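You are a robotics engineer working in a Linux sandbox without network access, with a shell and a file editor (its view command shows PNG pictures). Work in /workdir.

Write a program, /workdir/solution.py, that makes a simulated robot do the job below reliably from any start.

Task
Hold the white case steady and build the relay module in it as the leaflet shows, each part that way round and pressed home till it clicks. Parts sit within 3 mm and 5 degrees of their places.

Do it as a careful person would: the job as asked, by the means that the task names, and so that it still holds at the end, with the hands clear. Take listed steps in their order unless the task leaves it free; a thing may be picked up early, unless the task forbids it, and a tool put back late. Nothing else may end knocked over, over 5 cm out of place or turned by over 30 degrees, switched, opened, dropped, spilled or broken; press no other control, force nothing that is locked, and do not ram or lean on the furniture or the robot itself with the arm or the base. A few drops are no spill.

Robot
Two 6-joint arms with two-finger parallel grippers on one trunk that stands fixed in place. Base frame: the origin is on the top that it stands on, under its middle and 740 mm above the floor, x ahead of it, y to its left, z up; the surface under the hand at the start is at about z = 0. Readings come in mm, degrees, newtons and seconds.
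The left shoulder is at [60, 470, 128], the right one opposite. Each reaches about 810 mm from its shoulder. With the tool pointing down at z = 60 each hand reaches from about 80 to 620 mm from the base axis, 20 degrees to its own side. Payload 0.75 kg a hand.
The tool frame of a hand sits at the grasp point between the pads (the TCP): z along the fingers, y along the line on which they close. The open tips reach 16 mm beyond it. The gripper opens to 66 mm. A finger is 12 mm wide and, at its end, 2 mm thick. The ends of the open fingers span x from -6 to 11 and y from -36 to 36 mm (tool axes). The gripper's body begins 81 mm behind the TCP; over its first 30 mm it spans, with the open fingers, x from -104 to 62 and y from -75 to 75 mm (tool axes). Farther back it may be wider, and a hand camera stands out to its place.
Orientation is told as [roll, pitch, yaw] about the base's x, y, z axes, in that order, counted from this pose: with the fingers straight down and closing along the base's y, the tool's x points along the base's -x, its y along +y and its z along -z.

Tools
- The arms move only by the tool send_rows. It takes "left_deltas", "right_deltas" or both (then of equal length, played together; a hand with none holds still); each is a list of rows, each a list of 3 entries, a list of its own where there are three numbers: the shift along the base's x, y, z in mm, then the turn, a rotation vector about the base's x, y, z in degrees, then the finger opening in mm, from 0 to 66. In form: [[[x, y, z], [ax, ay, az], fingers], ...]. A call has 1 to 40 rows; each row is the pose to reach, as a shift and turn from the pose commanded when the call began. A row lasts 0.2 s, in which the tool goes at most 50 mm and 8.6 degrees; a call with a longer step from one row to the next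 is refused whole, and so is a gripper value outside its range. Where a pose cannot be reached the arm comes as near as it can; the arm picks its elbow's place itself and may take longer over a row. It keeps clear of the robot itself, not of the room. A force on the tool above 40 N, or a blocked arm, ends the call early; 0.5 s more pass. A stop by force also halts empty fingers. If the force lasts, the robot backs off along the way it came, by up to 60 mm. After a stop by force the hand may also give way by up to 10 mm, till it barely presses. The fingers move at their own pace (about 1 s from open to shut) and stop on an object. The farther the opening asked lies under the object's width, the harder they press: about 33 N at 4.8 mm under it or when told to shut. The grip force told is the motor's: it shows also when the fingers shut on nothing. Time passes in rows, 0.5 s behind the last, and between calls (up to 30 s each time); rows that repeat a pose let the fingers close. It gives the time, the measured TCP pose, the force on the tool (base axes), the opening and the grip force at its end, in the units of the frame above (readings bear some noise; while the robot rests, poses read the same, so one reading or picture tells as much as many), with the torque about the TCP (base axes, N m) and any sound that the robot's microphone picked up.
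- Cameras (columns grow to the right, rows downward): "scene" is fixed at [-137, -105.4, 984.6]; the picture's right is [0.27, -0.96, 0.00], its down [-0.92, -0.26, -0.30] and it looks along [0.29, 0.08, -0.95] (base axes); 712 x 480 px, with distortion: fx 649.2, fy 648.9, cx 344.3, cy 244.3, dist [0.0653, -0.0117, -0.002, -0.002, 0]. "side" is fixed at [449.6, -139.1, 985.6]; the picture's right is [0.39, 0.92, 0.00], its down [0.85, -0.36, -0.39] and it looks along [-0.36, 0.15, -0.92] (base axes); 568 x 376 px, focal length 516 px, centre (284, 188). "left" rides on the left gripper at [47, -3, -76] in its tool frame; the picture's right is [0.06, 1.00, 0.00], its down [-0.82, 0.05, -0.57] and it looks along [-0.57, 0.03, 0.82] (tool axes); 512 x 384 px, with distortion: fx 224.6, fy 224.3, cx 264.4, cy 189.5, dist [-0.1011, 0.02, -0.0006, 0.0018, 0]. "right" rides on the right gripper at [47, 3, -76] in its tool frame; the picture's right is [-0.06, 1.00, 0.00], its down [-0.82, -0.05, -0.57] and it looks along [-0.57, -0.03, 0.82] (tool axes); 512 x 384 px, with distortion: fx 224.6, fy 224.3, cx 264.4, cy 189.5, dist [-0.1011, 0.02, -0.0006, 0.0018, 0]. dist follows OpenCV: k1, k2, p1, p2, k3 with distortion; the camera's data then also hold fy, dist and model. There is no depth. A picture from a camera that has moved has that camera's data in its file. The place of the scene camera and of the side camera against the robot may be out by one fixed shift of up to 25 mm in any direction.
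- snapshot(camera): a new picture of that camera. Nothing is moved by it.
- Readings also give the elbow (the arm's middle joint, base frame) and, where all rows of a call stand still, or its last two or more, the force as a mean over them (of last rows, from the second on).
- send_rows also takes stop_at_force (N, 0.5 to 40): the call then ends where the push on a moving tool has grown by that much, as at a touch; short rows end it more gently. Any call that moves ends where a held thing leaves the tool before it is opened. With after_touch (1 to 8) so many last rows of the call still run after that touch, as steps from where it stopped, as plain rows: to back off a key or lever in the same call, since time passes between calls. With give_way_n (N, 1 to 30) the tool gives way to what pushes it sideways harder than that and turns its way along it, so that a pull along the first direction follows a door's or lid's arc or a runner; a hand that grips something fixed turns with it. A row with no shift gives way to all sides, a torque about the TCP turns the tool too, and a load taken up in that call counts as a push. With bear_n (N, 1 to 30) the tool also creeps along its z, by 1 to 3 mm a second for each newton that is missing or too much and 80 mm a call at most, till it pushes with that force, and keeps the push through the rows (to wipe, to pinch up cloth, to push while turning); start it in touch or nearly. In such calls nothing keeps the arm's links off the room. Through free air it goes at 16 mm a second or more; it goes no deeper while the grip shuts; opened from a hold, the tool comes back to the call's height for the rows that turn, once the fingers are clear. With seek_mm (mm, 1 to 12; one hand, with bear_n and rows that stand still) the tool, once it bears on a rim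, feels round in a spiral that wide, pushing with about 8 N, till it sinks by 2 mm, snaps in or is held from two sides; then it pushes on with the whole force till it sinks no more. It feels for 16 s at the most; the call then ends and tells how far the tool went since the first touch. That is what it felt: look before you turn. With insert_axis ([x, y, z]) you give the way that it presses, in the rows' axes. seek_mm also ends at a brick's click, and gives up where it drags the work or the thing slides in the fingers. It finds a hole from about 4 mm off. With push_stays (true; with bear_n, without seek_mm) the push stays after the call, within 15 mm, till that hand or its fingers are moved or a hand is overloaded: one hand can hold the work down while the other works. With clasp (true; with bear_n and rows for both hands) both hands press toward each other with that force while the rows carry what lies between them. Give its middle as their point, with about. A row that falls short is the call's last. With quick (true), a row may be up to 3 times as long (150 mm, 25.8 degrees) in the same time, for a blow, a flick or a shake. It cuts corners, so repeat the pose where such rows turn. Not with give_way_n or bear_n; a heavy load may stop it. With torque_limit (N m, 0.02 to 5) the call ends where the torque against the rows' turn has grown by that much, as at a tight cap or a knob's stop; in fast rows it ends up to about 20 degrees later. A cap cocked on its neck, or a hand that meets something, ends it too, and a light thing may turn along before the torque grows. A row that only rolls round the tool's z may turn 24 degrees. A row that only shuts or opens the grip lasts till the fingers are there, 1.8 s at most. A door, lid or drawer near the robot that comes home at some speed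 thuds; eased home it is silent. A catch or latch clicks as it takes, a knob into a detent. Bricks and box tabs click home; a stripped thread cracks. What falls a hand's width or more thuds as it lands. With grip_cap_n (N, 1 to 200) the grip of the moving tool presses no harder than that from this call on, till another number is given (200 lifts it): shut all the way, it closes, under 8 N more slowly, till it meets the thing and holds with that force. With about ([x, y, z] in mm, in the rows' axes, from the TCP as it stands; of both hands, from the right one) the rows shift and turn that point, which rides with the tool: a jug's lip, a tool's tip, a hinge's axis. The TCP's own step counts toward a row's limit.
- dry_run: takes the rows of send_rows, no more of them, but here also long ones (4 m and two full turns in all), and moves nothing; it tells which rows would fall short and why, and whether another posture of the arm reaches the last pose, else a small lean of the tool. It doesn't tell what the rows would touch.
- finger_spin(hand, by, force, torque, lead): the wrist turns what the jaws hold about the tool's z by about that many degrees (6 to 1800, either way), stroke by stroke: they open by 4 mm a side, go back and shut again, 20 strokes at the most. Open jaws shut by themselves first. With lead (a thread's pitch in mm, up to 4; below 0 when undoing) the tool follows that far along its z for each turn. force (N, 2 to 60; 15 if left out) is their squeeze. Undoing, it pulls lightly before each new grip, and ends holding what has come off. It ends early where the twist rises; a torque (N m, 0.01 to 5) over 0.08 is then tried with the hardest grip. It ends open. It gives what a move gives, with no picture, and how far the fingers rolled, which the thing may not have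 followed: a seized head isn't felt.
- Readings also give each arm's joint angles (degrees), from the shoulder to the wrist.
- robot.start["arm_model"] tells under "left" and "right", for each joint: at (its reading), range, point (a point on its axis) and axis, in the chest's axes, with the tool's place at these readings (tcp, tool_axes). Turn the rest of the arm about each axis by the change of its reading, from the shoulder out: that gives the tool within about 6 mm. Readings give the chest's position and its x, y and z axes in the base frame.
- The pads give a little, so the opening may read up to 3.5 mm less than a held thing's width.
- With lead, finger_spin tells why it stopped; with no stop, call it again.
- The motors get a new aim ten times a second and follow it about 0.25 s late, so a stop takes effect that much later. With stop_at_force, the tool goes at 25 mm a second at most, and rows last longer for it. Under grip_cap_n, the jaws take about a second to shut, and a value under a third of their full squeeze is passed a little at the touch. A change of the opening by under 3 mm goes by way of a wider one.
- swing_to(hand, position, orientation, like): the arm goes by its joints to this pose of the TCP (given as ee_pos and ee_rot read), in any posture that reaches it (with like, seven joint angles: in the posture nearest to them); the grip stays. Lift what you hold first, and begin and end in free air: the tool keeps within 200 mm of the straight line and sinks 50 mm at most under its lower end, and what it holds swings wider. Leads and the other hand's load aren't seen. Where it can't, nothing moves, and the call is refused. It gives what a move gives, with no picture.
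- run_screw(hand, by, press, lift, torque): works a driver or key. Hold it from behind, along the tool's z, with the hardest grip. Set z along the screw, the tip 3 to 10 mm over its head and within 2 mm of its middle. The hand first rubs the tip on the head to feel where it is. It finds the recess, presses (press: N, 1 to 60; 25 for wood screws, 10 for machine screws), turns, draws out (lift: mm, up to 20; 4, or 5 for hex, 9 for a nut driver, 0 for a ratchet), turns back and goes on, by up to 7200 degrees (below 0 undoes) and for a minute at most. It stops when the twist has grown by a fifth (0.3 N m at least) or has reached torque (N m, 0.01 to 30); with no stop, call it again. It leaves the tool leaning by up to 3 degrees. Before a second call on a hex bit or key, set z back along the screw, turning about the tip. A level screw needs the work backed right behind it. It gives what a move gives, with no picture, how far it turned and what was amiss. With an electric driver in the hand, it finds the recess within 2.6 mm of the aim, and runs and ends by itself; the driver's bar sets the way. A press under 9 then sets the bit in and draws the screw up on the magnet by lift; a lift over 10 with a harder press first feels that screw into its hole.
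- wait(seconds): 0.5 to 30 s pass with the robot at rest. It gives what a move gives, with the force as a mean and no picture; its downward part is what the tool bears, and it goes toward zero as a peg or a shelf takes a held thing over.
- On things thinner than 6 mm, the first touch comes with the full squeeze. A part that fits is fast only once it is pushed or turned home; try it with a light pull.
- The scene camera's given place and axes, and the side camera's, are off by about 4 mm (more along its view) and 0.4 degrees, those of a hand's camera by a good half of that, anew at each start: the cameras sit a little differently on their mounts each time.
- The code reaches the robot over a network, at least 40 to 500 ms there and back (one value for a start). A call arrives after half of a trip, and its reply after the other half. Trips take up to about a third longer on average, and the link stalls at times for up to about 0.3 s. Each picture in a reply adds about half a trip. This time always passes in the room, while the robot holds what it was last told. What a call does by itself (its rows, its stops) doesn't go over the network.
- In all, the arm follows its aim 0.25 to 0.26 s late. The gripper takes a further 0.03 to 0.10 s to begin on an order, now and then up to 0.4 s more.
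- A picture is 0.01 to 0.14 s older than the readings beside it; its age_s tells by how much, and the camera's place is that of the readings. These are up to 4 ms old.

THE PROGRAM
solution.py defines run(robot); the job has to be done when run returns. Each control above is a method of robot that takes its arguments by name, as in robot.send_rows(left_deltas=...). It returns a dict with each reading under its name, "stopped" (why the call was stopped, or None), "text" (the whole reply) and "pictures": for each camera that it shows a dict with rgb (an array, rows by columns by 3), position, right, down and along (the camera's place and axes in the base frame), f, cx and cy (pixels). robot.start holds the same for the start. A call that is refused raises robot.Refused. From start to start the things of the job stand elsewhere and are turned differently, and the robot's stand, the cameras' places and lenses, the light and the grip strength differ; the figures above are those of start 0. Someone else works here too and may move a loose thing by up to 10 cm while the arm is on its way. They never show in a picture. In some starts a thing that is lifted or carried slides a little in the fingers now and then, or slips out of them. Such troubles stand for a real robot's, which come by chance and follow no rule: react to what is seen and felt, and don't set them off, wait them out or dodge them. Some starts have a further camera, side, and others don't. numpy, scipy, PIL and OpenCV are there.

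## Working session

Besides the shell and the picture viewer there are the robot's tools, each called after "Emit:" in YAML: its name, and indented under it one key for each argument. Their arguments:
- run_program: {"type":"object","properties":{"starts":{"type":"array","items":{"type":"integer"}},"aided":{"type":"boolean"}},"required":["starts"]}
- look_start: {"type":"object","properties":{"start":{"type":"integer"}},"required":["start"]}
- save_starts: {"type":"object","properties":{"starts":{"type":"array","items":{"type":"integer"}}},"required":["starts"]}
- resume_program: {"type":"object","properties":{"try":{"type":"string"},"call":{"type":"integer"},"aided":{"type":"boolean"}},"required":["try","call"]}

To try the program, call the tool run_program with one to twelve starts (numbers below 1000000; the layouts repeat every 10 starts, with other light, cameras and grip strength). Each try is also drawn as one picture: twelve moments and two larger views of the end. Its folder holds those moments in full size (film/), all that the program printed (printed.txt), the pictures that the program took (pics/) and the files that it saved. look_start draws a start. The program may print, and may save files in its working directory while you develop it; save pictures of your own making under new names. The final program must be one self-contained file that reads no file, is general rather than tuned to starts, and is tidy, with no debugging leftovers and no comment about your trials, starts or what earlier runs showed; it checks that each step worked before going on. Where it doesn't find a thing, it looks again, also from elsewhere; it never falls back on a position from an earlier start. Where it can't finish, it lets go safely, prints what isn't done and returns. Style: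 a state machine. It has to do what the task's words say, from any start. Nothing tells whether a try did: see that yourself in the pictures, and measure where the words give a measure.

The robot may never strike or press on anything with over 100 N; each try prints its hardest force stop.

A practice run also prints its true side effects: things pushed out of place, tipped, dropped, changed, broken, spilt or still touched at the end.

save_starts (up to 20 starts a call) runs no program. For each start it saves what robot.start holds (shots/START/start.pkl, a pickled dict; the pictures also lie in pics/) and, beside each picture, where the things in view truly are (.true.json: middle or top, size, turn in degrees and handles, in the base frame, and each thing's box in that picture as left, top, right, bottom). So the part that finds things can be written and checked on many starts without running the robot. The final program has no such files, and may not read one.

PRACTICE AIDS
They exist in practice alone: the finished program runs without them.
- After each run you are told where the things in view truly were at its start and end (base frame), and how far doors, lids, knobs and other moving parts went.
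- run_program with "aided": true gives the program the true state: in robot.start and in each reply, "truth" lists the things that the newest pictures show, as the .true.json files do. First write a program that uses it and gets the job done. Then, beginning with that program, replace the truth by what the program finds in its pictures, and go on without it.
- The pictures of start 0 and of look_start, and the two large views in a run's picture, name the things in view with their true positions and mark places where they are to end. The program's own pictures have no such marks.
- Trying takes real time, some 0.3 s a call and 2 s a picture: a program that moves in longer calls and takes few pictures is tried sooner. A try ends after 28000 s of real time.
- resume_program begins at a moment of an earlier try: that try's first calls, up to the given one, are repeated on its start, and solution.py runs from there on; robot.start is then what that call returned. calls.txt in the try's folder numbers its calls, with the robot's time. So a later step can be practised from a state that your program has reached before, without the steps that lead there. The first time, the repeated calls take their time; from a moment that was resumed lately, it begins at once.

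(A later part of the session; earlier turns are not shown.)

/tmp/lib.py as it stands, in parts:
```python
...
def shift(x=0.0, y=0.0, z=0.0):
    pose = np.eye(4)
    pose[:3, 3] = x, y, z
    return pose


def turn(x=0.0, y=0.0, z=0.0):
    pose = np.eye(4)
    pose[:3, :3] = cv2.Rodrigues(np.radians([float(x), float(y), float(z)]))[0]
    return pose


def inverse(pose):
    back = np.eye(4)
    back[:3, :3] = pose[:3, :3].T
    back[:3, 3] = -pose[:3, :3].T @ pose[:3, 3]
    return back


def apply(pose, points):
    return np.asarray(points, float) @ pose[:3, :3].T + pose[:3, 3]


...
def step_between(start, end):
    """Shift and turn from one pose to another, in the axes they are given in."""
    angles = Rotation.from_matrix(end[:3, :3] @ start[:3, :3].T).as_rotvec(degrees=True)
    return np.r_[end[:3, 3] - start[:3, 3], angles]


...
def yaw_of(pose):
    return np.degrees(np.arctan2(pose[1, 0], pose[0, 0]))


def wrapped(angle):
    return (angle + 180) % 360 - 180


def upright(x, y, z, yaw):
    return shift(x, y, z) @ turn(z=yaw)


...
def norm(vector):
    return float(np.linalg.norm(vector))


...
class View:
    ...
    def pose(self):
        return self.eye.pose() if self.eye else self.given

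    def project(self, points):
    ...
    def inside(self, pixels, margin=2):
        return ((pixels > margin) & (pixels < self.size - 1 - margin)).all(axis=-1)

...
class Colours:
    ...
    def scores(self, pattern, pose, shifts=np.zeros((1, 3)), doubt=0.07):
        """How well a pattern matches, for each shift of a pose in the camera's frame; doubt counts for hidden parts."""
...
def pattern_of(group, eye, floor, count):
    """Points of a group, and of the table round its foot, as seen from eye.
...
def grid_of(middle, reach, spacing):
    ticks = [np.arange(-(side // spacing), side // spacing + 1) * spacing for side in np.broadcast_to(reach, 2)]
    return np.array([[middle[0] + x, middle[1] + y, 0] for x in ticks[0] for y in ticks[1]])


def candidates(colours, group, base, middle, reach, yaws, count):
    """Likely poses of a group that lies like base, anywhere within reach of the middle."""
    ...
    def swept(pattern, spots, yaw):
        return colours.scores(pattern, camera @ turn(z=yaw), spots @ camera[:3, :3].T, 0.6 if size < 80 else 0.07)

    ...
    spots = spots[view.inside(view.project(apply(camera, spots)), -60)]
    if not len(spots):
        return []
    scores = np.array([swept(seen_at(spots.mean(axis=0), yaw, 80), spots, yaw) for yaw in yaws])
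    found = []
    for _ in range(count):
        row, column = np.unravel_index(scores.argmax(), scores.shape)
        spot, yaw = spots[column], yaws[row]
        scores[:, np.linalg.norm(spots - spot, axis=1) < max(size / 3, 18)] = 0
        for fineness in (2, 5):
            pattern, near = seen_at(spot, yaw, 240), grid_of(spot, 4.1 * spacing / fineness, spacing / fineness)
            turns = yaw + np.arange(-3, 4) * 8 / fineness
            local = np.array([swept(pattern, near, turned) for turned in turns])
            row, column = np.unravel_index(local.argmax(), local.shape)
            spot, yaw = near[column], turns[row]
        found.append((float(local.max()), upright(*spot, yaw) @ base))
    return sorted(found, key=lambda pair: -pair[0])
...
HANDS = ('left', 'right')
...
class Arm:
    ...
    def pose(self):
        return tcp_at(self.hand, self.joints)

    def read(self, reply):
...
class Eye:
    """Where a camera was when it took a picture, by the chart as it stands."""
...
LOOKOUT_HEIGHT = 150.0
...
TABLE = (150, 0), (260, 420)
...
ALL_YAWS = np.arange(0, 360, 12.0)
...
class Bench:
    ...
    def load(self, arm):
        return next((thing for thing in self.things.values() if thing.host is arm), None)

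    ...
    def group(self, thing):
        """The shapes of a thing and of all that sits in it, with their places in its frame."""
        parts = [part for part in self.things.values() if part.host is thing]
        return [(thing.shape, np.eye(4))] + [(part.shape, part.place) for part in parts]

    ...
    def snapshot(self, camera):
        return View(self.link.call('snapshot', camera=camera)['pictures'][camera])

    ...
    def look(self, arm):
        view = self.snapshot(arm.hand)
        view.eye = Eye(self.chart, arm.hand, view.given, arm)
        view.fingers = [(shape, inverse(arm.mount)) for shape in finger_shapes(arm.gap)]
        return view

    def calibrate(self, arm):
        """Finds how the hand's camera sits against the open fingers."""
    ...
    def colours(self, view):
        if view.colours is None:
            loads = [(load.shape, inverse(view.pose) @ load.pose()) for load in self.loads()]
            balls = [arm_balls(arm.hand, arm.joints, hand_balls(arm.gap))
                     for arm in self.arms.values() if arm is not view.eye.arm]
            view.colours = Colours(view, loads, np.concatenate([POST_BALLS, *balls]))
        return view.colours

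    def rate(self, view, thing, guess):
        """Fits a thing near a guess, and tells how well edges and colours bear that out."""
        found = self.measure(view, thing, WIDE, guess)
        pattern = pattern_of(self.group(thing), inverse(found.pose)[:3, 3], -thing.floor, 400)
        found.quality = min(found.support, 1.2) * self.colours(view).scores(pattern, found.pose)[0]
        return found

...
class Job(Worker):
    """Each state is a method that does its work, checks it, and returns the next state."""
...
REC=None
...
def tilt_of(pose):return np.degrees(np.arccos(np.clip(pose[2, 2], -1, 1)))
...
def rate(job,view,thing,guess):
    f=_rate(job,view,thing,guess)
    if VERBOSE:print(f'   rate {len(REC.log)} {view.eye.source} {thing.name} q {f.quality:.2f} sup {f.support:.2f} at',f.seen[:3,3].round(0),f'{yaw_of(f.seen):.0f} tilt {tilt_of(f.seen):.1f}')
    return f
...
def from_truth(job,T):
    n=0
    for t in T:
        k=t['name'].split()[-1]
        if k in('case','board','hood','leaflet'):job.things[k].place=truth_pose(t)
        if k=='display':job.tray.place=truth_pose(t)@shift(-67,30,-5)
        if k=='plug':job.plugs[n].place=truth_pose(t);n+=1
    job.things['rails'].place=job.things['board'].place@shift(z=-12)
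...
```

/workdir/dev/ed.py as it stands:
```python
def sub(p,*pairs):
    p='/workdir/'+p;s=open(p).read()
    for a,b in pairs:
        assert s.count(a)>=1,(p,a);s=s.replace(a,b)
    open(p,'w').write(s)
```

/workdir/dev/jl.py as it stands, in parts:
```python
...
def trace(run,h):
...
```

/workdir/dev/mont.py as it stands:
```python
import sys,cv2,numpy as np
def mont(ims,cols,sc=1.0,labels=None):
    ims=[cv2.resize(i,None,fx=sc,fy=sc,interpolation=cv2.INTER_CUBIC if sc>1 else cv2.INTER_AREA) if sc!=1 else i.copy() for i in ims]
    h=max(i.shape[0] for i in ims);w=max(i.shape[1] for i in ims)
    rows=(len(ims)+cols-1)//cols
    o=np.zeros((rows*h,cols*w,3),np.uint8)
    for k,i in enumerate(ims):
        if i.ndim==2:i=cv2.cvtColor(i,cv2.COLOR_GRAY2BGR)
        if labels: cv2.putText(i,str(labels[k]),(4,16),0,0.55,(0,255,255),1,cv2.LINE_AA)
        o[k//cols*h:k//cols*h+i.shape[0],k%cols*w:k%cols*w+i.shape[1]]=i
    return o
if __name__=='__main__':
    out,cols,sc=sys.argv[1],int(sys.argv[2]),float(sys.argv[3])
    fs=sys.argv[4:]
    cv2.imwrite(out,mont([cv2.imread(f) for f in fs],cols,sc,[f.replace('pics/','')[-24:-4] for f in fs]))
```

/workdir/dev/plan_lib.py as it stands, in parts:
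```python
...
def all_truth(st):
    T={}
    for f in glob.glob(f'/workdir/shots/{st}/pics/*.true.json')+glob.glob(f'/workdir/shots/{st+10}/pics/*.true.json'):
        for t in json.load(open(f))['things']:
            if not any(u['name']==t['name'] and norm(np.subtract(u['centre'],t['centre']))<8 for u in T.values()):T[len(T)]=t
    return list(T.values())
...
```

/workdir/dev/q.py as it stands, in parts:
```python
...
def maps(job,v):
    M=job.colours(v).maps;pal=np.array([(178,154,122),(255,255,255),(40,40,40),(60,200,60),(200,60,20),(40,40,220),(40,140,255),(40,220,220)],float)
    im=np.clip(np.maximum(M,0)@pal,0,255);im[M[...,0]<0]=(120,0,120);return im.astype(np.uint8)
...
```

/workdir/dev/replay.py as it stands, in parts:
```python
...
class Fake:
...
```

```bash
cd /workdir/dev; cat exp_head.py mkexp.sh replay.py ld.py e23.py e24.py plan_lib.py ed.py; ls /workdir/runs | tail -40
```

```text
import pickle,time,json,glob,traceback,io,os
np.set_printoptions(precision=1,suppress=True,linewidth=200)
class Rec:
    def __init__(s,r):s.r=r;s.start=r.start;s.log=[];s.Refused=r.Refused;s.notes=[];s.base=0;s.t0=time.time()
    def __getattr__(s,n):
        def f(**k):
            r=getattr(s.r,n)(**k);s.log.append((n,k,{**r,'pictures':{c:{**p,'rgb':cv2.imencode('.png',p['rgb'])[1]} for c,p in r.get('pictures',{}).items()}}))
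            if s.said() not in([],['taken']):print('  !',len(s.log),s.said())
            return r
        return f
    def said(s):return [x[:260] for x in s.log[-1][2]['text'].split('\n') if not x.startswith(('left_','right_','t:','chest','left j','right j','stops so','hardest'))]
    def save(s):
        pickle.dump((s.start,s.log),open('log.pkl','wb'));pickle.dump(s.notes,open('notes.pkl','wb'))
def truth_pose(t):return upright(t['centre'][0],t['centre'][1],t['foot_top_z'][0],t['yaw'])
REC=None
def _named():
    N={('shape',k):v for k,v in SHAPES.items()};N.update({('step',s.name):s for s in STEPS});N.update({('grip',k):v for k,v in GRIPS.items()})
    N.update({('state',s.name):s for s in State});N.update({('class',k):v for k,v in globals().items() if isinstance(v,type) and v.__module__==Shape.__module__});N['robot',0]=REC;return N
class Pk(pickle.Pickler):
    def persistent_id(s,o):return s.ids.get(id(o))
class Unpk(pickle.Unpickler):
    def persistent_load(s,p):return GRIPS['plug'] if 'pin' in p else _named()[tuple(p.split('|')) if p[-1]!='0' or p.startswith('step') else (p.split('|')[0],0)]
def checkpoint(job,tag):
    n=len(REC.log)+REC.base;keep=job.link.reply,job.trouble;job.link.reply=None
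    if job.trouble:job.trouble=(type(job.trouble).__name__,getattr(job.trouble,'thing',None))
    p=Pk(open(f'ck_{n}.pkl','wb'),4);p.ids={id(v):f'{k[0]}|{k[1]}' for k,v in _named().items()}
    if not os.path.exists(f'ck_{n}.done'):p.dump(job)
    job.link.reply,job.trouble=keep;print('CK',n,f'({len(REC.log)})',tag,f'{time.time()-REC.t0:.0f}s')
def restore(run,n):
    job=Unpk(open(glob.glob(f'/workdir/runs/{run}*/ck_{n}.pkl')[0],'rb')).load();REC.base=n;job.link.reply=REC.start
    if job.trouble:k,t=job.trouble;job.trouble=globals()[k](t or 'earlier')
    if not isinstance(job.pops_before,dict):job.pops_before={n:0 for n in job.done}
    for k,v in vars(Job(REC)).items():vars(job).setdefault(k,v)
    if isinstance(job.done,list):
        job.done={n:next(t for t in job.things.values() if t.host is job.case and np.allclose(t.place,s.home)) for n,s in zip(job.done,STEPS)};job.step=STEPS[min(len(job.done),13)]
    for t in job.things.values():vars(t).setdefault('astray',False);vars(t).setdefault('floor',12. if t.kind=='board' else 0.)
    return job
def tilt_of(pose):return np.degrees(np.arccos(np.clip(pose[2, 2], -1, 1)))
_match=Edges.match
def match(e,o,b):
    r=_match(e,o,b);e.weight=r[1];Fit.last=e;return r
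Edges.match=match
_measure=Bench.measure
def measure(job,view,thing,level,guess=None):
    g=thing.pose(view.eye.arm) if guess is None else guess
    f=_measure(job,view,thing,level,guess);e=f.edges=Fit.last if f.count else None
    if VERBOSE>(guess is not None):print('   see',len(REC.log),thing.name,f'sup {f.support:.2f} n {f.count}',to_twist(inverse(g@shift(*thing.shape.middle))@f.seen@shift(*thing.shape.middle)).round(1),f'tilt {tilt_of(f.seen):.1f} z {f.seen[2,3]:.1f}')
    call=max([i for i,x in enumerate(REC.log) if x[0]=='snapshot' and x[1]['camera']==view.eye.source],default=-1)
    if e is not None:REC.notes.append(dict(call=call,name=thing.name,kind=thing.kind,pose=f.pose,guess=inverse(view.pose)@g,held=isinstance(thing.host,Arm),cam=view.given,mount=view.eye.arm and view.eye.arm.mount,given_mount=view.eye.arm and view.eye.arm.given_mount,support=f.support,a=view.project(apply(f.pose,e.points-e.halves*.5)).astype('f2'),b=view.project(apply(f.pose,e.points+e.halves*.5)).astype('f2'),w=e.weight.astype('f2')))
    return f
Bench.measure=measure
_rate=Bench.rate
def rate(job,view,thing,guess):
    f=_rate(job,view,thing,guess)
    if VERBOSE:print(f'   rate {len(REC.log)} {view.eye.source} {thing.name} q {f.quality:.2f} sup {f.support:.2f} at',f.seen[:3,3].round(0),f'{yaw_of(f.seen):.0f} tilt {tilt_of(f.seen):.1f}')
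    return f
Bench.rate=rate
_offset=Worker.offset
def offset(job,step,part):
    o=_offset(job,step,part)
    if VERBOSE:a=part.host;print(f'  offset {len(REC.log)} {o[0]:.1f}',o[1],o[2],'F',a.force,'case',job.case.pose(a)[:3,3],f'{yaw_of(job.case.pose(a)):.1f}',job.holder.force if job.hold else '')
    return o
Worker.offset=offset
def desc(G):
    return f"y{yaw_of(G@FINGERS_DOWN):.0f}p{np.degrees(np.arcsin(G[:3,2]@(turn(z=yaw_of(G@FINGERS_DOWN))[:3,0])))*-1:.0f}" if G is not None else '-'
def _wrap(name):
    f=getattr(Job,name)
    def g(job):
        if name!='on_survey':checkpoint(job,name[3:].upper()+' '+(job.step.name if job.step else ''))
        if STOP(job):return State.END
        out=f(job)
        if name=='on_choose' and job.plan.take:P=job.plan;print(f'  plan {P.score:.0f} take {P.take.score:.0f} {P.take.thing.name} {desc(P.take.grasp)} hold {P.hold.score:.0f} {desc(P.hold.grasp)} x {P.hold.grip.middle}')
        if name in('on_find','on_finish','on_make_room'):report(job)
        return out
    setattr(Job,name,g)
for _n in [n for n in vars(Job) if n.startswith('on_')]:_wrap(_n)
STOP=lambda job:False
VERBOSE=1
def from_truth(job,T):
    n=0
    for t in T:
        k=t['name'].split()[-1]
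        if k in('case','board','hood','leaflet'):job.things[k].place=truth_pose(t)
        if k=='display':job.tray.place=truth_pose(t)@shift(-67,30,-5)
        if k=='plug':job.plugs[n].place=truth_pose(t);n+=1
    job.things['rails'].place=job.things['board'].place@shift(z=-12)
def report(job):
    print(' chart',job.chart.errors[:12],job.chart.errors[24:],[(t.name,*[round(float(x)) for x in(*t.place[:2,3],yaw_of(t.place))]) for t in job.known() if t.host is None and t.kind!='rails'])
class Tee:
    def __init__(s):s.f=open('trace.txt','w');s.o=sys.stdout
    def write(s,x):
        s.f.write(x);s.f.flush();s.line=getattr(s,'line','')+x
        if s.line.endswith('\n'):
            if not s.line.startswith((' ','CK')) or 'pop' in s.line or ('stopped' in s.line and 'seek' not in s.line and 'sank' not in s.line):s.o.write(s.line)
            s.line=''
    def flush(s):pass
def main(r):Job(r).run()
def run(robot):
    global REC
    REC=r=Rec(robot);sys.stdout=Tee()
    try:main(r)
    except Exception:print(traceback.format_exc(limit=-4).replace('\n','\n.'))
    finally:print(f'real {time.time()-r.t0:.0f}s cpu {time.process_time():.0f}s');sys.stdout=sys.stdout.o;r.save()
cd /workdir; (echo "import sys"; cat src/[a-z]_*.py dev/exp_head.py "$@") > ${OUT:-solution.py}
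"""offline: job+view at a snapshot call of a run"""
import pickle,glob,json,time,sys
exec(open('/tmp/lib.py').read())
from mont import mont
from ld import load
class Fake:
    def __init__(s,start):s.start=start;s.Refused=Exception;s.log=[];s.notes=[];s.base=0;s.t0=time.time()
def logof(run):return load(sorted(glob.glob(f'/workdir/runs/{run}*'))[0])
def at(run,call,ck):
    global REC
    s,l=logof(run);REC=r=Fake(s);job=restore(*ck)
    for n,k,rep in l[:call]:
        if 'left_ee_pos' in rep:
            for a in job.arms.values():a.read(rep)
    if l[call-1][0]!='snapshot':return job,None
    r.snapshot=lambda camera:l[call-1][2]
    cam=l[call-1][1]['camera']
    if cam in HANDS:return job,job.look(job.arms[cam])
    v=job.snapshot(cam);v.eye=Eye(job.chart,cam,v.given);return job,v
def draw(view,fits,sc=1.5,gamma=.75):
    o=cv2.resize((255*(view.rgb[...,::-1]/255)**gamma).astype(np.uint8),None,fx=sc,fy=sc,interpolation=cv2.INTER_CUBIC)
    for f in fits:
        e=f.edges
        if e is None:continue
        a=view.project(apply(f.pose,e.points-e.halves*.5));b=view.project(apply(f.pose,e.points+e.halves*.5))
        for p,q,w in zip(a,b,e.weight):cv2.line(o,tuple(np.round(((p+.5)*sc-.5)*16).astype(int)),tuple(np.round(((q+.5)*sc-.5)*16).astype(int)),(0,255,255) if w>.45 else (0,0,255),1,cv2.LINE_AA,4)
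    return o
import pickle,glob,sys,cv2,numpy as np
from mont import mont
def load(run):
    d=glob.glob(f'/workdir/runs/{run:03d}_*')[0] if isinstance(run,int) else run
    return unpack(pickle.load(open(d+'/log.pkl','rb')))
def unpack(x):
    for n,k,r in x[1]:
        for p in r.get('pictures',{}).values():
            if p['rgb'].ndim<3:p['rgb']=cv2.imdecode(p['rgb'],1)
    return x
def pic(l,i): 
    return list(l[i][2]['pictures'].values())[0]
def bgr(p): return p['rgb'][...,::-1].copy()
def main(r):
    global STOP
    t=r.start['t']
    if t<1:return Job(r).run()
    x=r.start['left_ee_pos']
    print('resume',t)
    if t>800:job=restore('040_start53',727)
    else:
        job=restore('040_start58',360);STOP=lambda j:j.state is State.HOLD and j.step.kind=='plug'
    job.run();print(job.link.clicks,job.link.pops)
def main(r):
    job=Job(r);job.link.fixed_cameras=['scene'];job.run()
import pickle,glob,json,time,sys
exec(open('/tmp/lib.py').read())
def all_truth(st):
    T={}
    for f in glob.glob(f'/workdir/shots/{st}/pics/*.true.json')+glob.glob(f'/workdir/shots/{st+10}/pics/*.true.json'):
        for t in json.load(open(f))['things']:
            if not any(u['name']==t['name'] and norm(np.subtract(u['centre'],t['centre']))<8 for u in T.values()):T[len(T)]=t
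    return list(T.values())
class R:pass
def desc(G):
    return f"y{yaw_of(G@FINGERS_DOWN):.0f}p{np.degrees(np.arcsin(G[:3,2]@(turn(z=yaw_of(G@FINGERS_DOWN))[:3,0])))*-1:.0f}" if G is not None else '-'
def mk(st):
    r=R();r.start=pickle.load(open(f'/workdir/shots/{st}/start.pkl','rb'));job=Job(r);from_truth(job,all_truth(st));return job
def plan_all(job,first=10,last=14):
    out=[];sc=[]
    for k,step in enumerate(STEPS[:last]):
        if k<first:job.things[step.name].put(job.case,step.home);continue
        parts=[job.things[step.name]] if step.name in job.things else [t for t in job.plugs if t.host is None]
        takes=sorted([o for p in parts for o in job.takes(step,p)],key=lambda o:-o.score);holds=job.holds(step)
        P=job.paired(takes,holds);sc.append(P.score)
        if P.take:out.append(f"{P.score:.0f}({P.take.score:.0f},{P.hold.score:.0f},{ball_gaps(P.take.balls,P.hold.balls).min():.0f}) {desc(P.take.grasp)} H{desc(P.hold.grasp)}@{P.hold.grasp[0,3]-step.home[0,3]:.0f}")
        else:out.append(f'none({len(takes)},{len(holds)})')
        (P.take.thing if P.take else parts[0]).put(job.case,step.home)
    return sc,' | '.join(out)
def sub(p,*pairs):
    p='/workdir/'+p;s=open(p).read()
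    for a,b in pairs:
        assert s.count(a)>=1,(p,a);s=s.replace(a,b)
    open(p,'w').write(s)
035_start16
035_start22
035_start8
036_start30
036_start31
036_start32
036_start33
036_start34
036_start35
036_start36
036_start37
036_start38
036_start39
037_start30
038_start30
039_start40
039_start43
039_start46
040_start50
040_start51
040_start52
040_start53
040_start54
040_start55
040_start56
040_start57
040_start58
040_start59
041_start58
042_start53
043_start60
043_start61
043_start62
043_start63
043_start64
043_start65
043_start66
043_start67
043_start68
043_start69
```

```bash
cd /workdir/dev; cat sh.py mkfinal.py plan_test.py prs.py snd.py; ls /workdir/runs/043_start69; head -c 1500 /workdir/runs/043_start69/trace.txt; df -h /workdir | tail -1
```

```text
"""python sh.py run call... : overlays of the fits made in those pictures"""
from ld import *
import os
def sh(run,calls,sc=1.5,cols=3,crop=None,lines=True,out='a',gamma=.75):
    d=sorted(glob.glob(f'/workdir/runs/{run}*'))[0];s,l=load(d);N=pickle.load(open(d+'/notes.pkl','rb'));ims=[]
    for c in calls:
        o=cv2.resize((255*(bgr(pic(l,c-1))/255)**gamma).astype(np.uint8),None,fx=sc,fy=sc,interpolation=cv2.INTER_CUBIC)
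        for n in N:
            if n.get('call')==c-1 and lines:
                for p,q,w in zip(n['a'].astype(float),n['b'].astype(float),n['w']):cv2.line(o,tuple(np.round(((p+.5)*sc-.5)*16).astype(int)),tuple(np.round(((q+.5)*sc-.5)*16).astype(int)),(0,255,255) if w>.45 else (0,0,255),1,cv2.LINE_AA,4)
        if crop:o=o[int(crop[1]*sc):int(crop[3]*sc),int(crop[0]*sc):int(crop[2]*sc)]
        ims.append(o)
    cv2.imwrite(f'/workdir/v/{out}.png',mont(ims,cols,1,calls))
if __name__=='__main__':
    kw=dict(a.split('=') for a in sys.argv[2:] if '=' in a)
    sh(sys.argv[1],[int(a) for a in sys.argv[2:] if '=' not in a],**{k:eval(v) for k,v in kw.items()})
import glob,sys
parts=[open(p).read().strip('\n') for p in sorted(glob.glob('/workdir/src/[a-z]_*.py'))]
open(sys.argv[1] if len(sys.argv)>1 else '/workdir/solution.py','w').write('\n\n\n'.join(parts)+'\n')
exec(open('plan_lib.py').read())
def may(arm,pose,op):
    B=placed(pose,hand_balls(op));a=np.linalg.norm(B[:,:2]-shoulder(arm.hand)[:2],axis=1)-104;b=B[:,2]-79
    return (np.hypot(np.maximum(a,0),np.maximum(b,0))-B[:,3]).min()>10 and ball_gaps(B,POST_BALLS[:2]).min()>12
Arm.may_reach=may
for st in eval(sys.argv[1]):
    job=mk(st);out=[];t0=time.time();job.berth=job.case.pose().copy()
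    while len(job.done)<14:
        try:s=Job.__dict__['on_choose'].__closure__[0].cell_contents(job)
        except Trouble as t:out.append(str(t));break
        if s is State.MAKE_ROOM:out.append(f'ROOM{job.target[1].thing.name[:4]} {desc(job.target[1].grasp)} {np.round(job.target[1].grip.middle)} {step_between(job.berth if job.target[1].thing is job.case else job.target[1].thing.place,job.target[0])[[0,1,5]].round()} {job.target[1].hand} {job.target[1].score:.0f}');job.target[1].thing.place=job.target[0];job.slides+=1;job.hold=None
        elif s is State.RELAY:p,h,pl=job.target;out.append(f'RELAY{"hood" if h else ""}{to_twist(pl)[[0,1,5]].round()} {p.score:.0f} {desc(p.grasp)}');p.thing.put(h,pl);job.relays+=1;job.hold=None
        else:
            P=job.plan;out.append(f'{job.step.name[:3]} {P.score:.0f}'+(f'[{desc(P.take.grasp)} {desc(P.hold.grasp)} e{reachable(P.take.hand,job.case.pose()@job.step.home@P.take.grasp)[2]:.0f}]' if job.step.is_sideways else '')+('' if P.hold is job.hold else 'H'));job.hold=P.hold;job.part.put(job.case,job.step.home);job.done[job.step.name]=job.part;job.link.clicks+=1;job.pops_before[job.step.name]=0;job.slides=job.relays=0
    print(st,' '.join(out),f'{time.time()-t0:.0f}s',flush=True)
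import sys,re,glob
import numpy as np
rows={}
for d in sorted(glob.glob(f'/workdir/runs/{sys.argv[1]}*')):
    cur=None
    for l in open(d+'/trace.txt'):
        m=re.match(r'CK (\d+) \(\d+\) (\w+) (.*) \d+s',l)
        if m:
            cur=[] if m[2]=='PRESS' else None
            if cur is not None:rows.setdefault(m[3],[]).append((d[-2:]+'@'+m[1],cur));last=None
        elif cur is not None:
            m=re.match(r'  offset (\d+) (\S+) \[(.*?)\] \[(.*?)\] F \[(.*?)\]',l)
            if m and m[1]!=last:
                last=m[1];a=np.array(m[3].split(),float);F=np.array(m[5].split(),float)
                cur.append(f"{m[2]}({a[0]:.1f},{a[1]+a[2]:.1f})"+(f"F{F[2]:.0f}" if 'plug' not in list(rows)[-1] else ''))
            m=re.search(r"! (\d+) .*heard: ([^']*)",l)
            if m:cur.append(('SEEK' if 'first touch' in l else '')+m[2].upper()+'@'+m[1])
for k,v in rows.items():
    if len(sys.argv)>2 and not re.search(sys.argv[2],k):continue
    print(k)
    for n,c in v:print('  ',n,' '.join(c))
import sys,re,glob
for d in sorted(glob.glob(f'/workdir/runs/{sys.argv[1]}*')):
    out=[];cur=''
    for l in open(d+'/trace.txt'):
        m=re.match(r'CK \d+ \(\d+\) (\w+) (.*) \d+s',l)
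        if m:cur=m[1][:3].lower()+':'+''.join(w[:3] for w in m[2].split())
        m=re.search(r"! (\d+) .*heard: ([^']*)",l)
        if m:out.append((cur,m[1],m[2]))
    s=' '.join(o[2] for o in out)
    print(d[-12:],s.count('snap'),s.count('pop'),[o for i,o in enumerate(out) if o[2]!='snap' or not o[0].startswith('pre') or sum(p[0]==o[0] for p in out)>1])
calls.txt
ck_31.pkl
ck_36.pkl
ck_41.pkl
ck_46.pkl
ck_51.pkl
ck_56.pkl
ck_6.pkl
ck_61.pkl
ck_66.pkl
ck_71.pkl
ck_76.pkl
ck_81.pkl
ck_86.pkl
film
film.png
log.pkl
notes.pkl
pics
printed.txt
solution.py
trace.txt
CK 6 (6) FIND board 5s
   rate 7 scene leaflet q 0.73 sup 0.82 at [508.  91.   7.] -87 tilt 1.8
   rate 7 scene leaflet q 0.34 sup 0.49 at [516. -27.   7.] -87 tilt 0.7
   rate 7 scene leaflet q 0.11 sup 0.16 at [253.  88.  -3.] -123 tilt 2.4
   rate 7 scene tray q 0.77 sup 0.86 at [ 221. -267.    1.] -100 tilt 0.7
   rate 7 scene tray q 0.10 sup 0.46 at [ 218. -268.    5.] 81 tilt 0.3
   rate 9 right tray q 0.78 sup 0.86 at [ 233. -279.    1.] -97 tilt 3.9
   rate 9 right tray q 0.11 sup 0.50 at [ 233. -278.    1.] 83 tilt 4.8
   rate 9 scene case q 0.69 sup 0.74 at [164.  34.  -4.] -122 tilt 0.8
   rate 9 scene case q 0.44 sup 0.72 at [163.  34.  -3.] 58 tilt 0.4
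   rate 9 scene case q 0.15 sup 0.24 at [103.  21.   1.] -8 tilt 3.8
   rate 9 scene case q 0.14 sup 0.24 at [259. 366.   1.] -18 tilt 2.3
   rate 11 left case q 0.10 sup 0.15 at [135.   4.  -1.] 32 tilt 2.2
   rate 11 left case q 0.09 sup 0.14 at [179.  93.   3.] -88 tilt 1.2
   rate 11 left case q 0.00 sup 0.00 at [ 70. 158.  -0.] 14 tilt 0.0
   rate 11 left case q 0.13 sup 0.24 at [ 25. -39.  -4.] -65 tilt 3.2
   rate 11 left case q 0.09 sup 0.17 at [150.  81.   1.] -32 tilt 0.8
   rate 11 left case q 0.05 sup 0.10 at [219.  55.  -0.] 162 tilt 0.6
   rate 13 left case q 0.66 sup 0.74 at [165.  39.  -0.] -122 tilt 1.6
   rate 13 left case q 0.66 sup 0.75 at [165.  39.   0.] 58 tilt 1.4
   rate 13 left case q 0.05 sup 0.08 at [174. 103.  -2.] -74 tilt 0.5
   rate 13 left case q 0.06 sup 0.10 at [239. 101.  -4.] 4 /dev/vda        252G  6.1G   76G   8% /
```

```bash
cd /workdir; OUT=/tmp/lib.py sh dev/mkexp.sh; cd dev; cat > fb_make.py <<'EOF'
"""collects the pictures of the first FIND state of runs into /tmp/fb.pkl"""
import re
exec(open('replay.py').read())
exec(open('plan_lib.py').read().split("\n",2)[2])
out=[]
for d in sorted(glob.glob('/workdir/runs/036_*')+glob.glob('/workdir/runs/039_*')+glob.glob('/workdir/runs/040_*')+glob.glob('/workdir/runs/043_*')):
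    s,l=pickle.load(open(d+'/log.pkl','rb'))
    if s['t']>1:continue
    tr=open(d+'/trace.txt').read()
    cks=[(int(a),b) for a,b in re.findall(r'CK (\d+) \(\d+\) (\w+)',tr)]
    first=cks[0][0];last=next(c for c,n in cks if n=='CHOOSE')
    st=int(d.split('start')[1]);REC=r=Fake(s);job=Job(r);done=set()
    for i,(n,k,rep) in enumerate(l[:last]):
        if 'left_ee_pos' in rep:
            for a in job.arms.values():a.read(rep)
        if n!='snapshot':continue
        cam=k['camera'];p=rep['pictures'][cam];png=p['rgb'];p['rgb']=cv2.imdecode(png,1)
        if i<first:
            r.snapshot=lambda camera:rep;job.calibrate(job.arms[cam]);continue
        p['rgb']=png
        out.append(dict(run=d[-11:],st=st,call=i+1,cam=cam,rep=rep,arms={h:(a.reading.copy(),a.mount,a.gap) for h,a in job.arms.items()}))
    print(d,first,last,len(out),flush=True)
pickle.dump(out,open('/tmp/fb.pkl','wb'))
EOF
timeout 500 python fb_make.py | tail -40
```

```text
Traceback (most recent call last):
  File "/workdir/dev/fb_make.py", line 19, in <module>
    r.snapshot=lambda camera:rep;job.calibrate(job.arms[cam]);continue
                                               ~~~~~~~~^^^^^
KeyError: 'scene'
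```

```bash
cd /workdir/dev; sed -i "s/        if i<first:/        if i<first and cam not in HANDS:continue\n        if i<first:/" fb_make.py; timeout 500 python fb_make.py | tail -40
```

```text
/workdir/runs/036_start30 8 46 20
/workdir/runs/036_start31 8 65 47
/workdir/runs/036_start32 8 36 62
/workdir/runs/036_start33 8 34 76
/workdir/runs/036_start34 8 22 84
/workdir/runs/036_start35 8 28 95
/workdir/runs/036_start36 8 28 106
/workdir/runs/036_start37 8 22 114
/workdir/runs/036_start38 8 22 122
/workdir/runs/036_start39 8 28 133
/workdir/runs/039_start40 8 26 143
/workdir/runs/039_start43 8 65 170
/workdir/runs/039_start46 8 40 187
/workdir/runs/040_start50 8 22 195
/workdir/runs/040_start51 8 22 203
/workdir/runs/040_start52 8 28 214
/workdir/runs/040_start53 8 28 225
/workdir/runs/040_start54 8 25 232
/workdir/runs/040_start55 8 20 239
/workdir/runs/040_start56 8 22 247
/workdir/runs/040_start57 8 24 256
/workdir/runs/040_start58 8 22 264
/workdir/runs/040_start59 8 56 289
/workdir/runs/043_start60 6 21 297
/workdir/runs/043_start61 6 52 318
/workdir/runs/043_start62 6 37 334
/workdir/runs/043_start63 6 30 346
/workdir/runs/043_start64 6 19 353
/workdir/runs/043_start65 6 19 360
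/workdir/runs/043_start66 6 35 375
/workdir/runs/043_start67 6 39 392
/workdir/runs/043_start68 6 31 405
/workdir/runs/043_start69 6 31 418
```

```bash
cd /workdir/dev; cat > fb_lib.py <<'EOF'
exec(open('replay.py').read())
exec(open('plan_lib.py').read().split("\n",2)[2])
VERBOSE=0
DATA=pickle.load(open('/tmp/fb.pkl','rb'))
S0=pickle.load(open('/workdir/shots/0/start.pkl','rb'))
TR={k:all_truth(k) for k in range(10)}
def setup(it):
    global REC
    REC=r=Fake(S0);job=Job(r);tj=Job(r);from_truth(tj,TR[it['st']%10])
    for h,(rd,m,g) in it['arms'].items():a=job.arms[h];a.reading,a.mount,a.gap=rd,m,g
    p=dict(it['rep']['pictures'][it['cam']]);p['rgb']=cv2.imdecode(p['rgb'],1)
    r.snapshot=lambda camera:dict(pictures={camera:p},text='')
    if it['cam'] in HANDS:
        a=job.arms[it['cam']];v=job.look(a);pt=(a.pose@shift(-15,0,LOOKOUT_HEIGHT))[:2,3]
    else:
        v=job.snapshot(it['cam']);v.eye=Eye(job.chart,it['cam'],v.given);pt=None
    truth={k:[tj.things[k].place] for k in ('tray','case','board','hood')};truth['plug']=[p.place for p in tj.plugs]
    return job,v,pt,truth
def thing_of(job,k):return job.plugs[0] if k=='plug' else job.things[k]
def share_of(job,v,th,pose):
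    P=apply(inverse(v.pose)@pose,th.shape.points);px=v.project(P);ok=v.inside(px)&(P[:,2]>20)
    px=np.clip(px+.5,0,v.size-1).astype(int);return (ok&(job.colours(v).maps[px[:,1],px[:,0],0]>=0)).mean()
def is_true(pose,T,k,tol=30,way=False):
    for t in T:
        if t is None:continue
        e=step_between(t,pose);a=abs(wrapped(yaw_of(pose)-yaw_of(t)))
        if not way:a=min(a,180-a) if k!='plug' else 0
        if norm(e[:2])<tol and a<15:return True
    return False
EOF
cat > fb_c.py <<'EOF'
"""rank of the true place among the candidates"""
exec(open('fb_lib.py').read())
from multiprocessing import Pool
def one(i):
    it=DATA[i];job,v,pt,truth=setup(it);out=[]
    for k,T in truth.items():
        th=thing_of(job,k)
        vis=[t for t in T if t is not None and (pt is None or np.abs(t[:2,3]-pt).max()<110) and share_of(job,v,th,t)>.55]
        if not vis or (pt is None and i%2):continue
        t0=time.time()
        G=candidates(job.colours(v),job.group(th),shift(z=th.floor),*((pt,130) if pt is not None else TABLE),ALL_YAWS,9 if k=='plug' else 6)
        for t in vis:
            rank=next((n for n,(s,p) in enumerate(G) if is_true(p,[t],k,40 if pt is None else 25)),-1)
            out.append((it['run'],it['call'],it['cam'],k,round(share_of(job,v,th,t),2),rank,round(G[rank][0],2) if rank>=0 else 0,round(G[0][0],2),time.time()-t0))
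    return out
if __name__=='__main__':
    R=sum(Pool(2).map(one,eval(sys.argv[1]),4),[])
    pickle.dump(R,open('/tmp/fbc.pkl','wb'))
    for k in ('tray','case','board','hood','plug'):
        for fixed in (0,1):
            r=[x for x in R if x[3]==k and (x[2] not in HANDS)==fixed]
            if r:print(k,'fixed' if fixed else 'hand',len(r),'first',sum(x[5]==0 for x in r),'top3',sum(0<=x[5]<3 for x in r),'found',sum(x[5]>=0 for x in r),'passed',sum(x[5]>=0 and x[6]>max(.5,x[7]-.25) for x in r),f't {np.mean([x[8] for x in r]):.1f}',[f'{x[0][-2:]}@{x[1]}:{x[4]}' for x in r if x[5]<0][:12])
EOF
export OMP_NUM_THREADS=1 OPENBLAS_NUM_THREADS=1; time timeout 570 python fb_c.py "range(187,418)"
```

```text
tray hand 37 first 36 top3 36 found 36 passed 36 t 0.3 ['51@20:0.55']
tray fixed 15 first 15 top3 15 found 15 passed 15 t 0.7 []
case hand 38 first 30 top3 30 found 30 passed 30 t 0.3 ['51@14:0.99', '53@14:0.98', '56@16:0.96', '57@16:0.66', '64@11:0.93', '66@11:0.98', '66@27:0.82', '69@25:0.81']
case fixed 15 first 15 top3 15 found 15 passed 15 t 0.6 []
board hand 21 first 14 top3 15 found 16 passed 15 t 0.4 ['53@20:1.0', '54@16:0.99', '57@18:1.0', '64@13:0.99', '66@23:0.98']
board fixed 15 first 11 top3 12 found 12 passed 12 t 0.8 ['50@10:0.73', '57@10:1.0', '62@7:1.0']
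hood hand 26 first 23 top3 23 found 24 passed 24 t 0.3 ['62@21:0.85', '66@15:0.83']
hood fixed 11 first 9 top3 9 found 9 passed 9 t 0.7 ['50@10:1.0', '54@10:1.0']
plug hand 132 first 51 top3 114 found 131 passed 129 t 0.8 ['58@22:1.0']
plug fixed 60 first 15 top3 44 found 60 passed 59 t 5.1 []
real	1m46.363s
user	3m12.479s
sys	0m15.165s
```

```bash
cd /workdir/dev; cat > q.py <<'EOF'
exec(open('fb_lib.py').read())
for tag,k in (('51@14','case'),('64@11','case'),('57@18','board'),('54@16','board'),('50@10','hood'),('57@10','board'),('62@7','board'),('66@15','hood')):
    it=next(x for x in DATA if f"{x['run'][-2:]}@{x['call']}"==tag and x['run'][:3]>='040')
    job,v,pt,truth=setup(it);th=thing_of(job,k);C=job.colours(v);cam=inverse(v.pose);eye=v.pose[:3,3]
    t=truth[k][0];group=[(s,shift(z=th.floor)@p) for s,p in job.group(th)]
    spots=grid_of(t[:2,3],30,2);best=(0,)
    pat=pattern_of(group,apply(inverse(upright(*t[:2,3],0,yaw_of(t))),eye),0,240)
    for dy in np.arange(-8,9,2):
        s=C.scores(pat,cam@turn(z=yaw_of(t)+dy),spots@cam[:3,:3].T)
        if s.max()>best[0]:best=(s.max(),spots[s.argmax()],yaw_of(t)+dy)
    _,sp,yw=best
    off=[C.scores(pat,cam@turn(z=yw+dy),(sp+np.array([[dx,dx,0]]))@cam[:3,:3].T)[0] for dx,dy in ((3,0),(6,0),(0,3),(0,6),(4,4))]
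    G=candidates(C,job.group(th),shift(z=th.floor),*((pt,130) if pt is not None else TABLE),ALL_YAWS,6)
    print(tag,k,it['cam'],f'true {best[0]:.2f}',(sp-t[:3,3])[:2].round(),np.round(off,2).tolist(),'|',[(round(s,2),round(share_of(job,v,th,p),2),int(norm((p-t)[:2,3]))) for s,p in G])
EOF
timeout 300 python q.py
```

```text
51@14 case left true 0.87 [10.  0.] [0.75, 0.56, 0.83, 0.75, 0.69] | [(0.75, np.float64(0.81), 21), (0.68, np.float64(0.77), 70), (0.65, np.float64(0.52), 101), (0.61, np.float64(0.63), 76), (0.57, np.float64(0.14), 155), (0.51, np.float64(0.08), 212)]
64@11 case left true 0.87 [-20. -10.] [0.74, 0.59, 0.82, 0.71, 0.69] | [(0.76, np.float64(0.84), 27), (0.7, np.float64(0.72), 67), (0.6, np.float64(0.0), 141), (0.59, np.float64(0.74), 50), (0.58, np.float64(0.63), 92), (0.49, np.float64(0.37), 154)]
57@18 board left true 0.75 [-12. -14.] [0.68, 0.6, 0.73, 0.72, 0.64] | [(0.74, np.float64(1.0), 28), (0.48, np.float64(0.1), 148), (0.44, np.float64(0.12), 143), (0.39, np.float64(0.58), 83), (0.32, np.float64(0.74), 104), (0.31, np.float64(0.99), 17)]
54@16 board left true 0.63 [-30. -10.] [0.56, 0.51, 0.6, 0.6, 0.53] | [(0.66, np.float64(1.0), 30), (0.52, np.float64(0.24), 109), (0.5, np.float64(0.21), 115), (0.44, np.float64(0.99), 68), (0.34, np.float64(0.92), 103), (0.28, np.float64(0.81), 81)]
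50@10 hood side true 0.55 [10. 16.] [0.54, 0.54, 0.55, 0.55, 0.54] | [(0.84, np.float64(0.66), 326), (0.81, np.float64(0.65), 356), (0.79, np.float64(0.82), 301), (0.72, np.float64(0.07), 319), (0.67, np.float64(0.02), 436), (0.64, np.float64(0.03), 338)]
57@10 board side true 0.64 [10. 14.] [0.63, 0.58, 0.61, 0.59, 0.57] | [(0.63, np.float64(0.04), 213), (0.6, np.float64(0.04), 628), (0.56, np.float64(0.0), 247), (0.51, np.float64(0.06), 97), (0.46, np.float64(0.0), 583), (0.4, np.float64(0.0), 811)]
62@7 board scene true 0.69 [10. -8.] [0.67, 0.65, 0.66, 0.63, 0.63] | [(0.66, np.float64(0.03), 145), (0.65, np.float64(0.02), 140), (0.57, np.float64(0.05), 631), (0.44, np.float64(0.02), 661), (0.41, np.float64(0.0), 253), (0.36, np.float64(0.04), 301)]
66@15 hood left true 0.91 [ -8. -24.] [0.81, 0.72, 0.88, 0.83, 0.78] | [(0.7, np.float64(0.59), 230), (0.7, np.float64(0.78), 224), (0.66, np.float64(0.56), 40), (0.66, np.float64(0.65), 74), (0.62, np.float64(0.02), 97), (0.62, np.float64(0.03), 281)]
```

```bash
cd /workdir/dev; sed -i 's/40 if pt is None else 25/45 if k!="plug" else 35/' fb_c.py; python - <<'EOF'
from ed import sub
sub('src/d_wsearch.py',
("spots @ camera[:3, :3].T, 0.6 if size < 80 else 0.07)","spots @ camera[:3, :3].T, 0.6 if size < 80 else 0.4)"),
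("""        scores[:, np.linalg.norm(spots - spot, axis=1) < max(size / 3, 18)] = 0
""","""        is_alike = (np.abs(wrapped(2 * (yaws - yaw))) < 50) | (size < 80)
        scores[np.ix_(is_alike, np.linalg.norm(spots - spot, axis=1) < max(size / 6, 18))] = 0
"""))
EOF
cd ..; OUT=/tmp/lib.py sh dev/mkexp.sh; cd dev; sed -i "s/    for k,T in truth.items():/    for k,T in truth.items():\n        if k=='plug' and len(sys.argv)<3:continue/; s/ or (pt is None and i%2)//" fb_c.py; export OMP_NUM_THREADS=1 OPENBLAS_NUM_THREADS=1; time timeout 570 python fb_c.py "range(0,418)"
```

```text
tray hand 66 first 66 top3 66 found 66 passed 66 t 0.3 []
tray fixed 55 first 55 top3 55 found 55 passed 55 t 0.7 []
case hand 66 first 65 top3 65 found 65 passed 65 t 0.3 ['67@13:0.64']
case fixed 56 first 51 top3 51 found 52 passed 52 t 0.7 ['35@9:1.0', '46@10:0.94', '52@10:0.64', '67@7:0.61']
board hand 40 first 39 top3 39 found 39 passed 39 t 0.4 ['43@50:1.0']
board fixed 51 first 49 top3 51 found 51 passed 50 t 0.8 []
hood hand 49 first 48 top3 49 found 49 passed 49 t 0.3 []
hood fixed 45 first 36 top3 39 found 43 passed 43 t 0.7 ['40@10:0.58', '50@10:1.0']
real	1m54.560s
user	3m43.898s
sys	0m1.468s
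```

```bash
cd /workdir/dev; cat > fb_s.py <<'EOF'
"""all finds of the search in hand views"""
exec(open('fb_lib.py').read())
from multiprocessing import Pool
def one(i):
    it=DATA[i];job,v,pt,truth=setup(it);out=[]
    if pt is None:return out
    near=min(((norm(t[:2,3]-pt),k) for k,T in truth.items() for t in T if t is not None))[1]
    for k,T in truth.items():
        if k=='plug' or (i%3 and k!=near):continue
        th=thing_of(job,k);t0=time.time()
        G=candidates(job.colours(v),job.group(th),shift(z=th.floor),pt,130,ALL_YAWS,6)
        for s,p in G:
            if s<=max(.5,G[0][0]-.25):continue
            a=job.rate(v,th,p)
            if a.quality<=.2:continue
            b=job.rate(v,th,upright(*a.seen[:2,3],p[2,3],yaw_of(a.seen))@turn(z=180))
            a,b=sorted((a,b),key=lambda f:-f.quality)
            pat=pattern_of(job.group(th),inverse(a.pose)[:3,3],-th.floor,400);P,fam,parts,shares=pat
            px=np.clip(v.project(apply(a.pose,P))+.5,0,v.size-1).astype(int);ins=(job.colours(v).maps[px[:,1],px[:,0],fam]>=0).astype('f4')@parts
            out.append(dict(tag=f"{it['run'][-2:]}@{it['call']}",k=k,q=a.quality,q2=b.quality,sup=a.support,n=a.count,share=float(ins@shares),least=float(ins.min()),true=is_true(a.seen,T,k,45),way=is_true(a.seen,T,k,45,True),tilt=tilt_of(a.seen),z=a.seen[2,3]-th.floor))
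    return out
if __name__=='__main__':
    R=sum(Pool(2).map(one,eval(sys.argv[1]),4),[]);pickle.dump(R,open('/tmp/fbs.pkl','wb'))
EOF
export OMP_NUM_THREADS=1 OPENBLAS_NUM_THREADS=1; time timeout 570 python fb_s.py "range(0,418)"; cat > q.py <<'EOF'
import pickle,numpy as np
R=pickle.load(open('/tmp/fbs.pkl','rb'))
f=lambda x:f"{x['tag']} q{x['q']:.2f}/{x['q2']:.2f} s{x['sup']:.2f} sh{x['share']:.2f}/{x['least']:.2f} z{x['z']:.0f}"
for k in ('tray','case','board','hood'):
    r=[x for x in R if x['k']==k];g=[x for x in r if x['way'] and x['share']>.6]
    print('==',k,len(r),'right',sum(x['way'] for x in r),'well seen',len(g),'q',np.percentile([x['q'] for x in g],[0,5,20,50]).round(2).tolist(),'margin',np.percentile([x['q']-x['q2'] for x in g],[0,5,10,20,50]).round(2).tolist(),'share',np.percentile([x['share'] for x in r if x['way']],[5,20,50]).round(2).tolist())
    print(' wrong way',[f(x) for x in r if x['true'] and not x['way'] and x['q']>.3])
    print(' false',[f(x) for x in sorted(r,key=lambda x:-x['q']) if not x['true'] and x['q']>.33][:10])
EOF
python q.py
```

```text
== tray 97 right 97 well seen 93 q [0.21, 0.66, 0.7, 0.74] margin [0.05, 0.53, 0.55, 0.57, 0.61] share [0.66, 0.73, 0.88]
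 wrong way []
 false []
== case 160 right 121 well seen 113 q [0.21, 0.41, 0.64, 0.7] margin [0.01, 0.03, 0.05, 0.17, 0.23] share [0.59, 0.7, 0.81]
 wrong way ['30@26 q0.35/0.23 s0.59 sh0.86/0.00 z1', '30@36 q0.35/0.29 s0.63 sh0.81/0.33 z-4', '32@16 q0.48/0.23 s0.81 sh0.87/0.19 z-4', '33@14 q0.48/0.27 s0.84 sh0.87/0.16 z3', '33@14 q0.50/0.30 s0.83 sh0.86/0.22 z4', '35@14 q0.48/0.24 s0.82 sh0.86/0.09 z1', '37@14 q0.49/0.48 s0.81 sh0.91/0.34 z2', '38@14 q0.48/0.32 s0.80 sh0.96/0.53 z-1', '39@20 q0.45/0.27 s0.76 sh0.99/0.88 z-1', '59@24 q0.43/0.26 s0.55 sh0.43/0.00 z3', '61@21 q0.44/0.24 s0.74 sh0.88/0.64 z2', '63@11 q0.43/0.41 s0.76 sh0.78/0.00 z5', '67@17 q0.31/0.21 s0.42 sh0.54/0.00 z9', '67@29 q0.39/0.21 s0.53 sh0.76/0.16 z1', '68@11 q0.46/0.43 s0.76 sh0.98/0.84 z4', '69@13 q0.66/0.36 s0.75 sh0.68/0.00 z0', '69@29 q0.40/0.23 s0.49 sh0.48/0.00 z-5']
 false ['43@28 q0.39/0.33 s0.48 sh0.74/0.00 z5', '57@16 q0.38/0.26 s0.55 sh0.77/0.00 z5']
== board 98 right 94 well seen 82 q [0.21, 0.38, 0.5, 0.59] margin [0.0, 0.07, 0.11, 0.15, 0.22] share [0.5, 0.75, 0.99]
 wrong way ['36@16 q0.42/0.23 s0.62 sh1.00/1.00 z-1', '43@38 q0.35/0.29 s0.50 sh0.61/0.00 z-1']
 false []
== hood 197 right 97 well seen 81 q [0.2, 0.25, 0.72, 0.83] margin [0.12, 0.15, 0.22, 0.47, 0.61] share [0.46, 0.66, 0.93]
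 wrong way ['30@34 q0.33/0.21 s0.51 sh0.72/0.09 z0', '31@60 q0.40/0.30 s0.60 sh0.39/0.00 z10']
 false ['52@16 q0.54/0.51 s0.66 sh0.61/0.00 z4', '52@28 q0.54/0.32 s0.60 sh0.66/0.00 z6', '43@34 q0.50/0.18 s0.62 sh0.65/0.00 z8', '52@22 q0.48/0.21 s0.56 sh0.51/0.00 z0', '59@28 q0.40/0.10 s0.55 sh0.60/0.00 z2', '43@34 q0.39/0.17 s0.48 sh0.64/0.00 z12', '36@28 q0.37/0.25 s0.45 sh0.64/0.00 z11', '43@52 q0.37/0.13 s0.57 sh0.53/0.00 z3', '43@52 q0.37/0.16 s0.56 sh0.57/0.00 z-9', '36@18 q0.36/0.12 s0.44 sh0.65/0.00 z-0']
real	3m11.618s
user	6m17.497s
sys	0m1.677s
```

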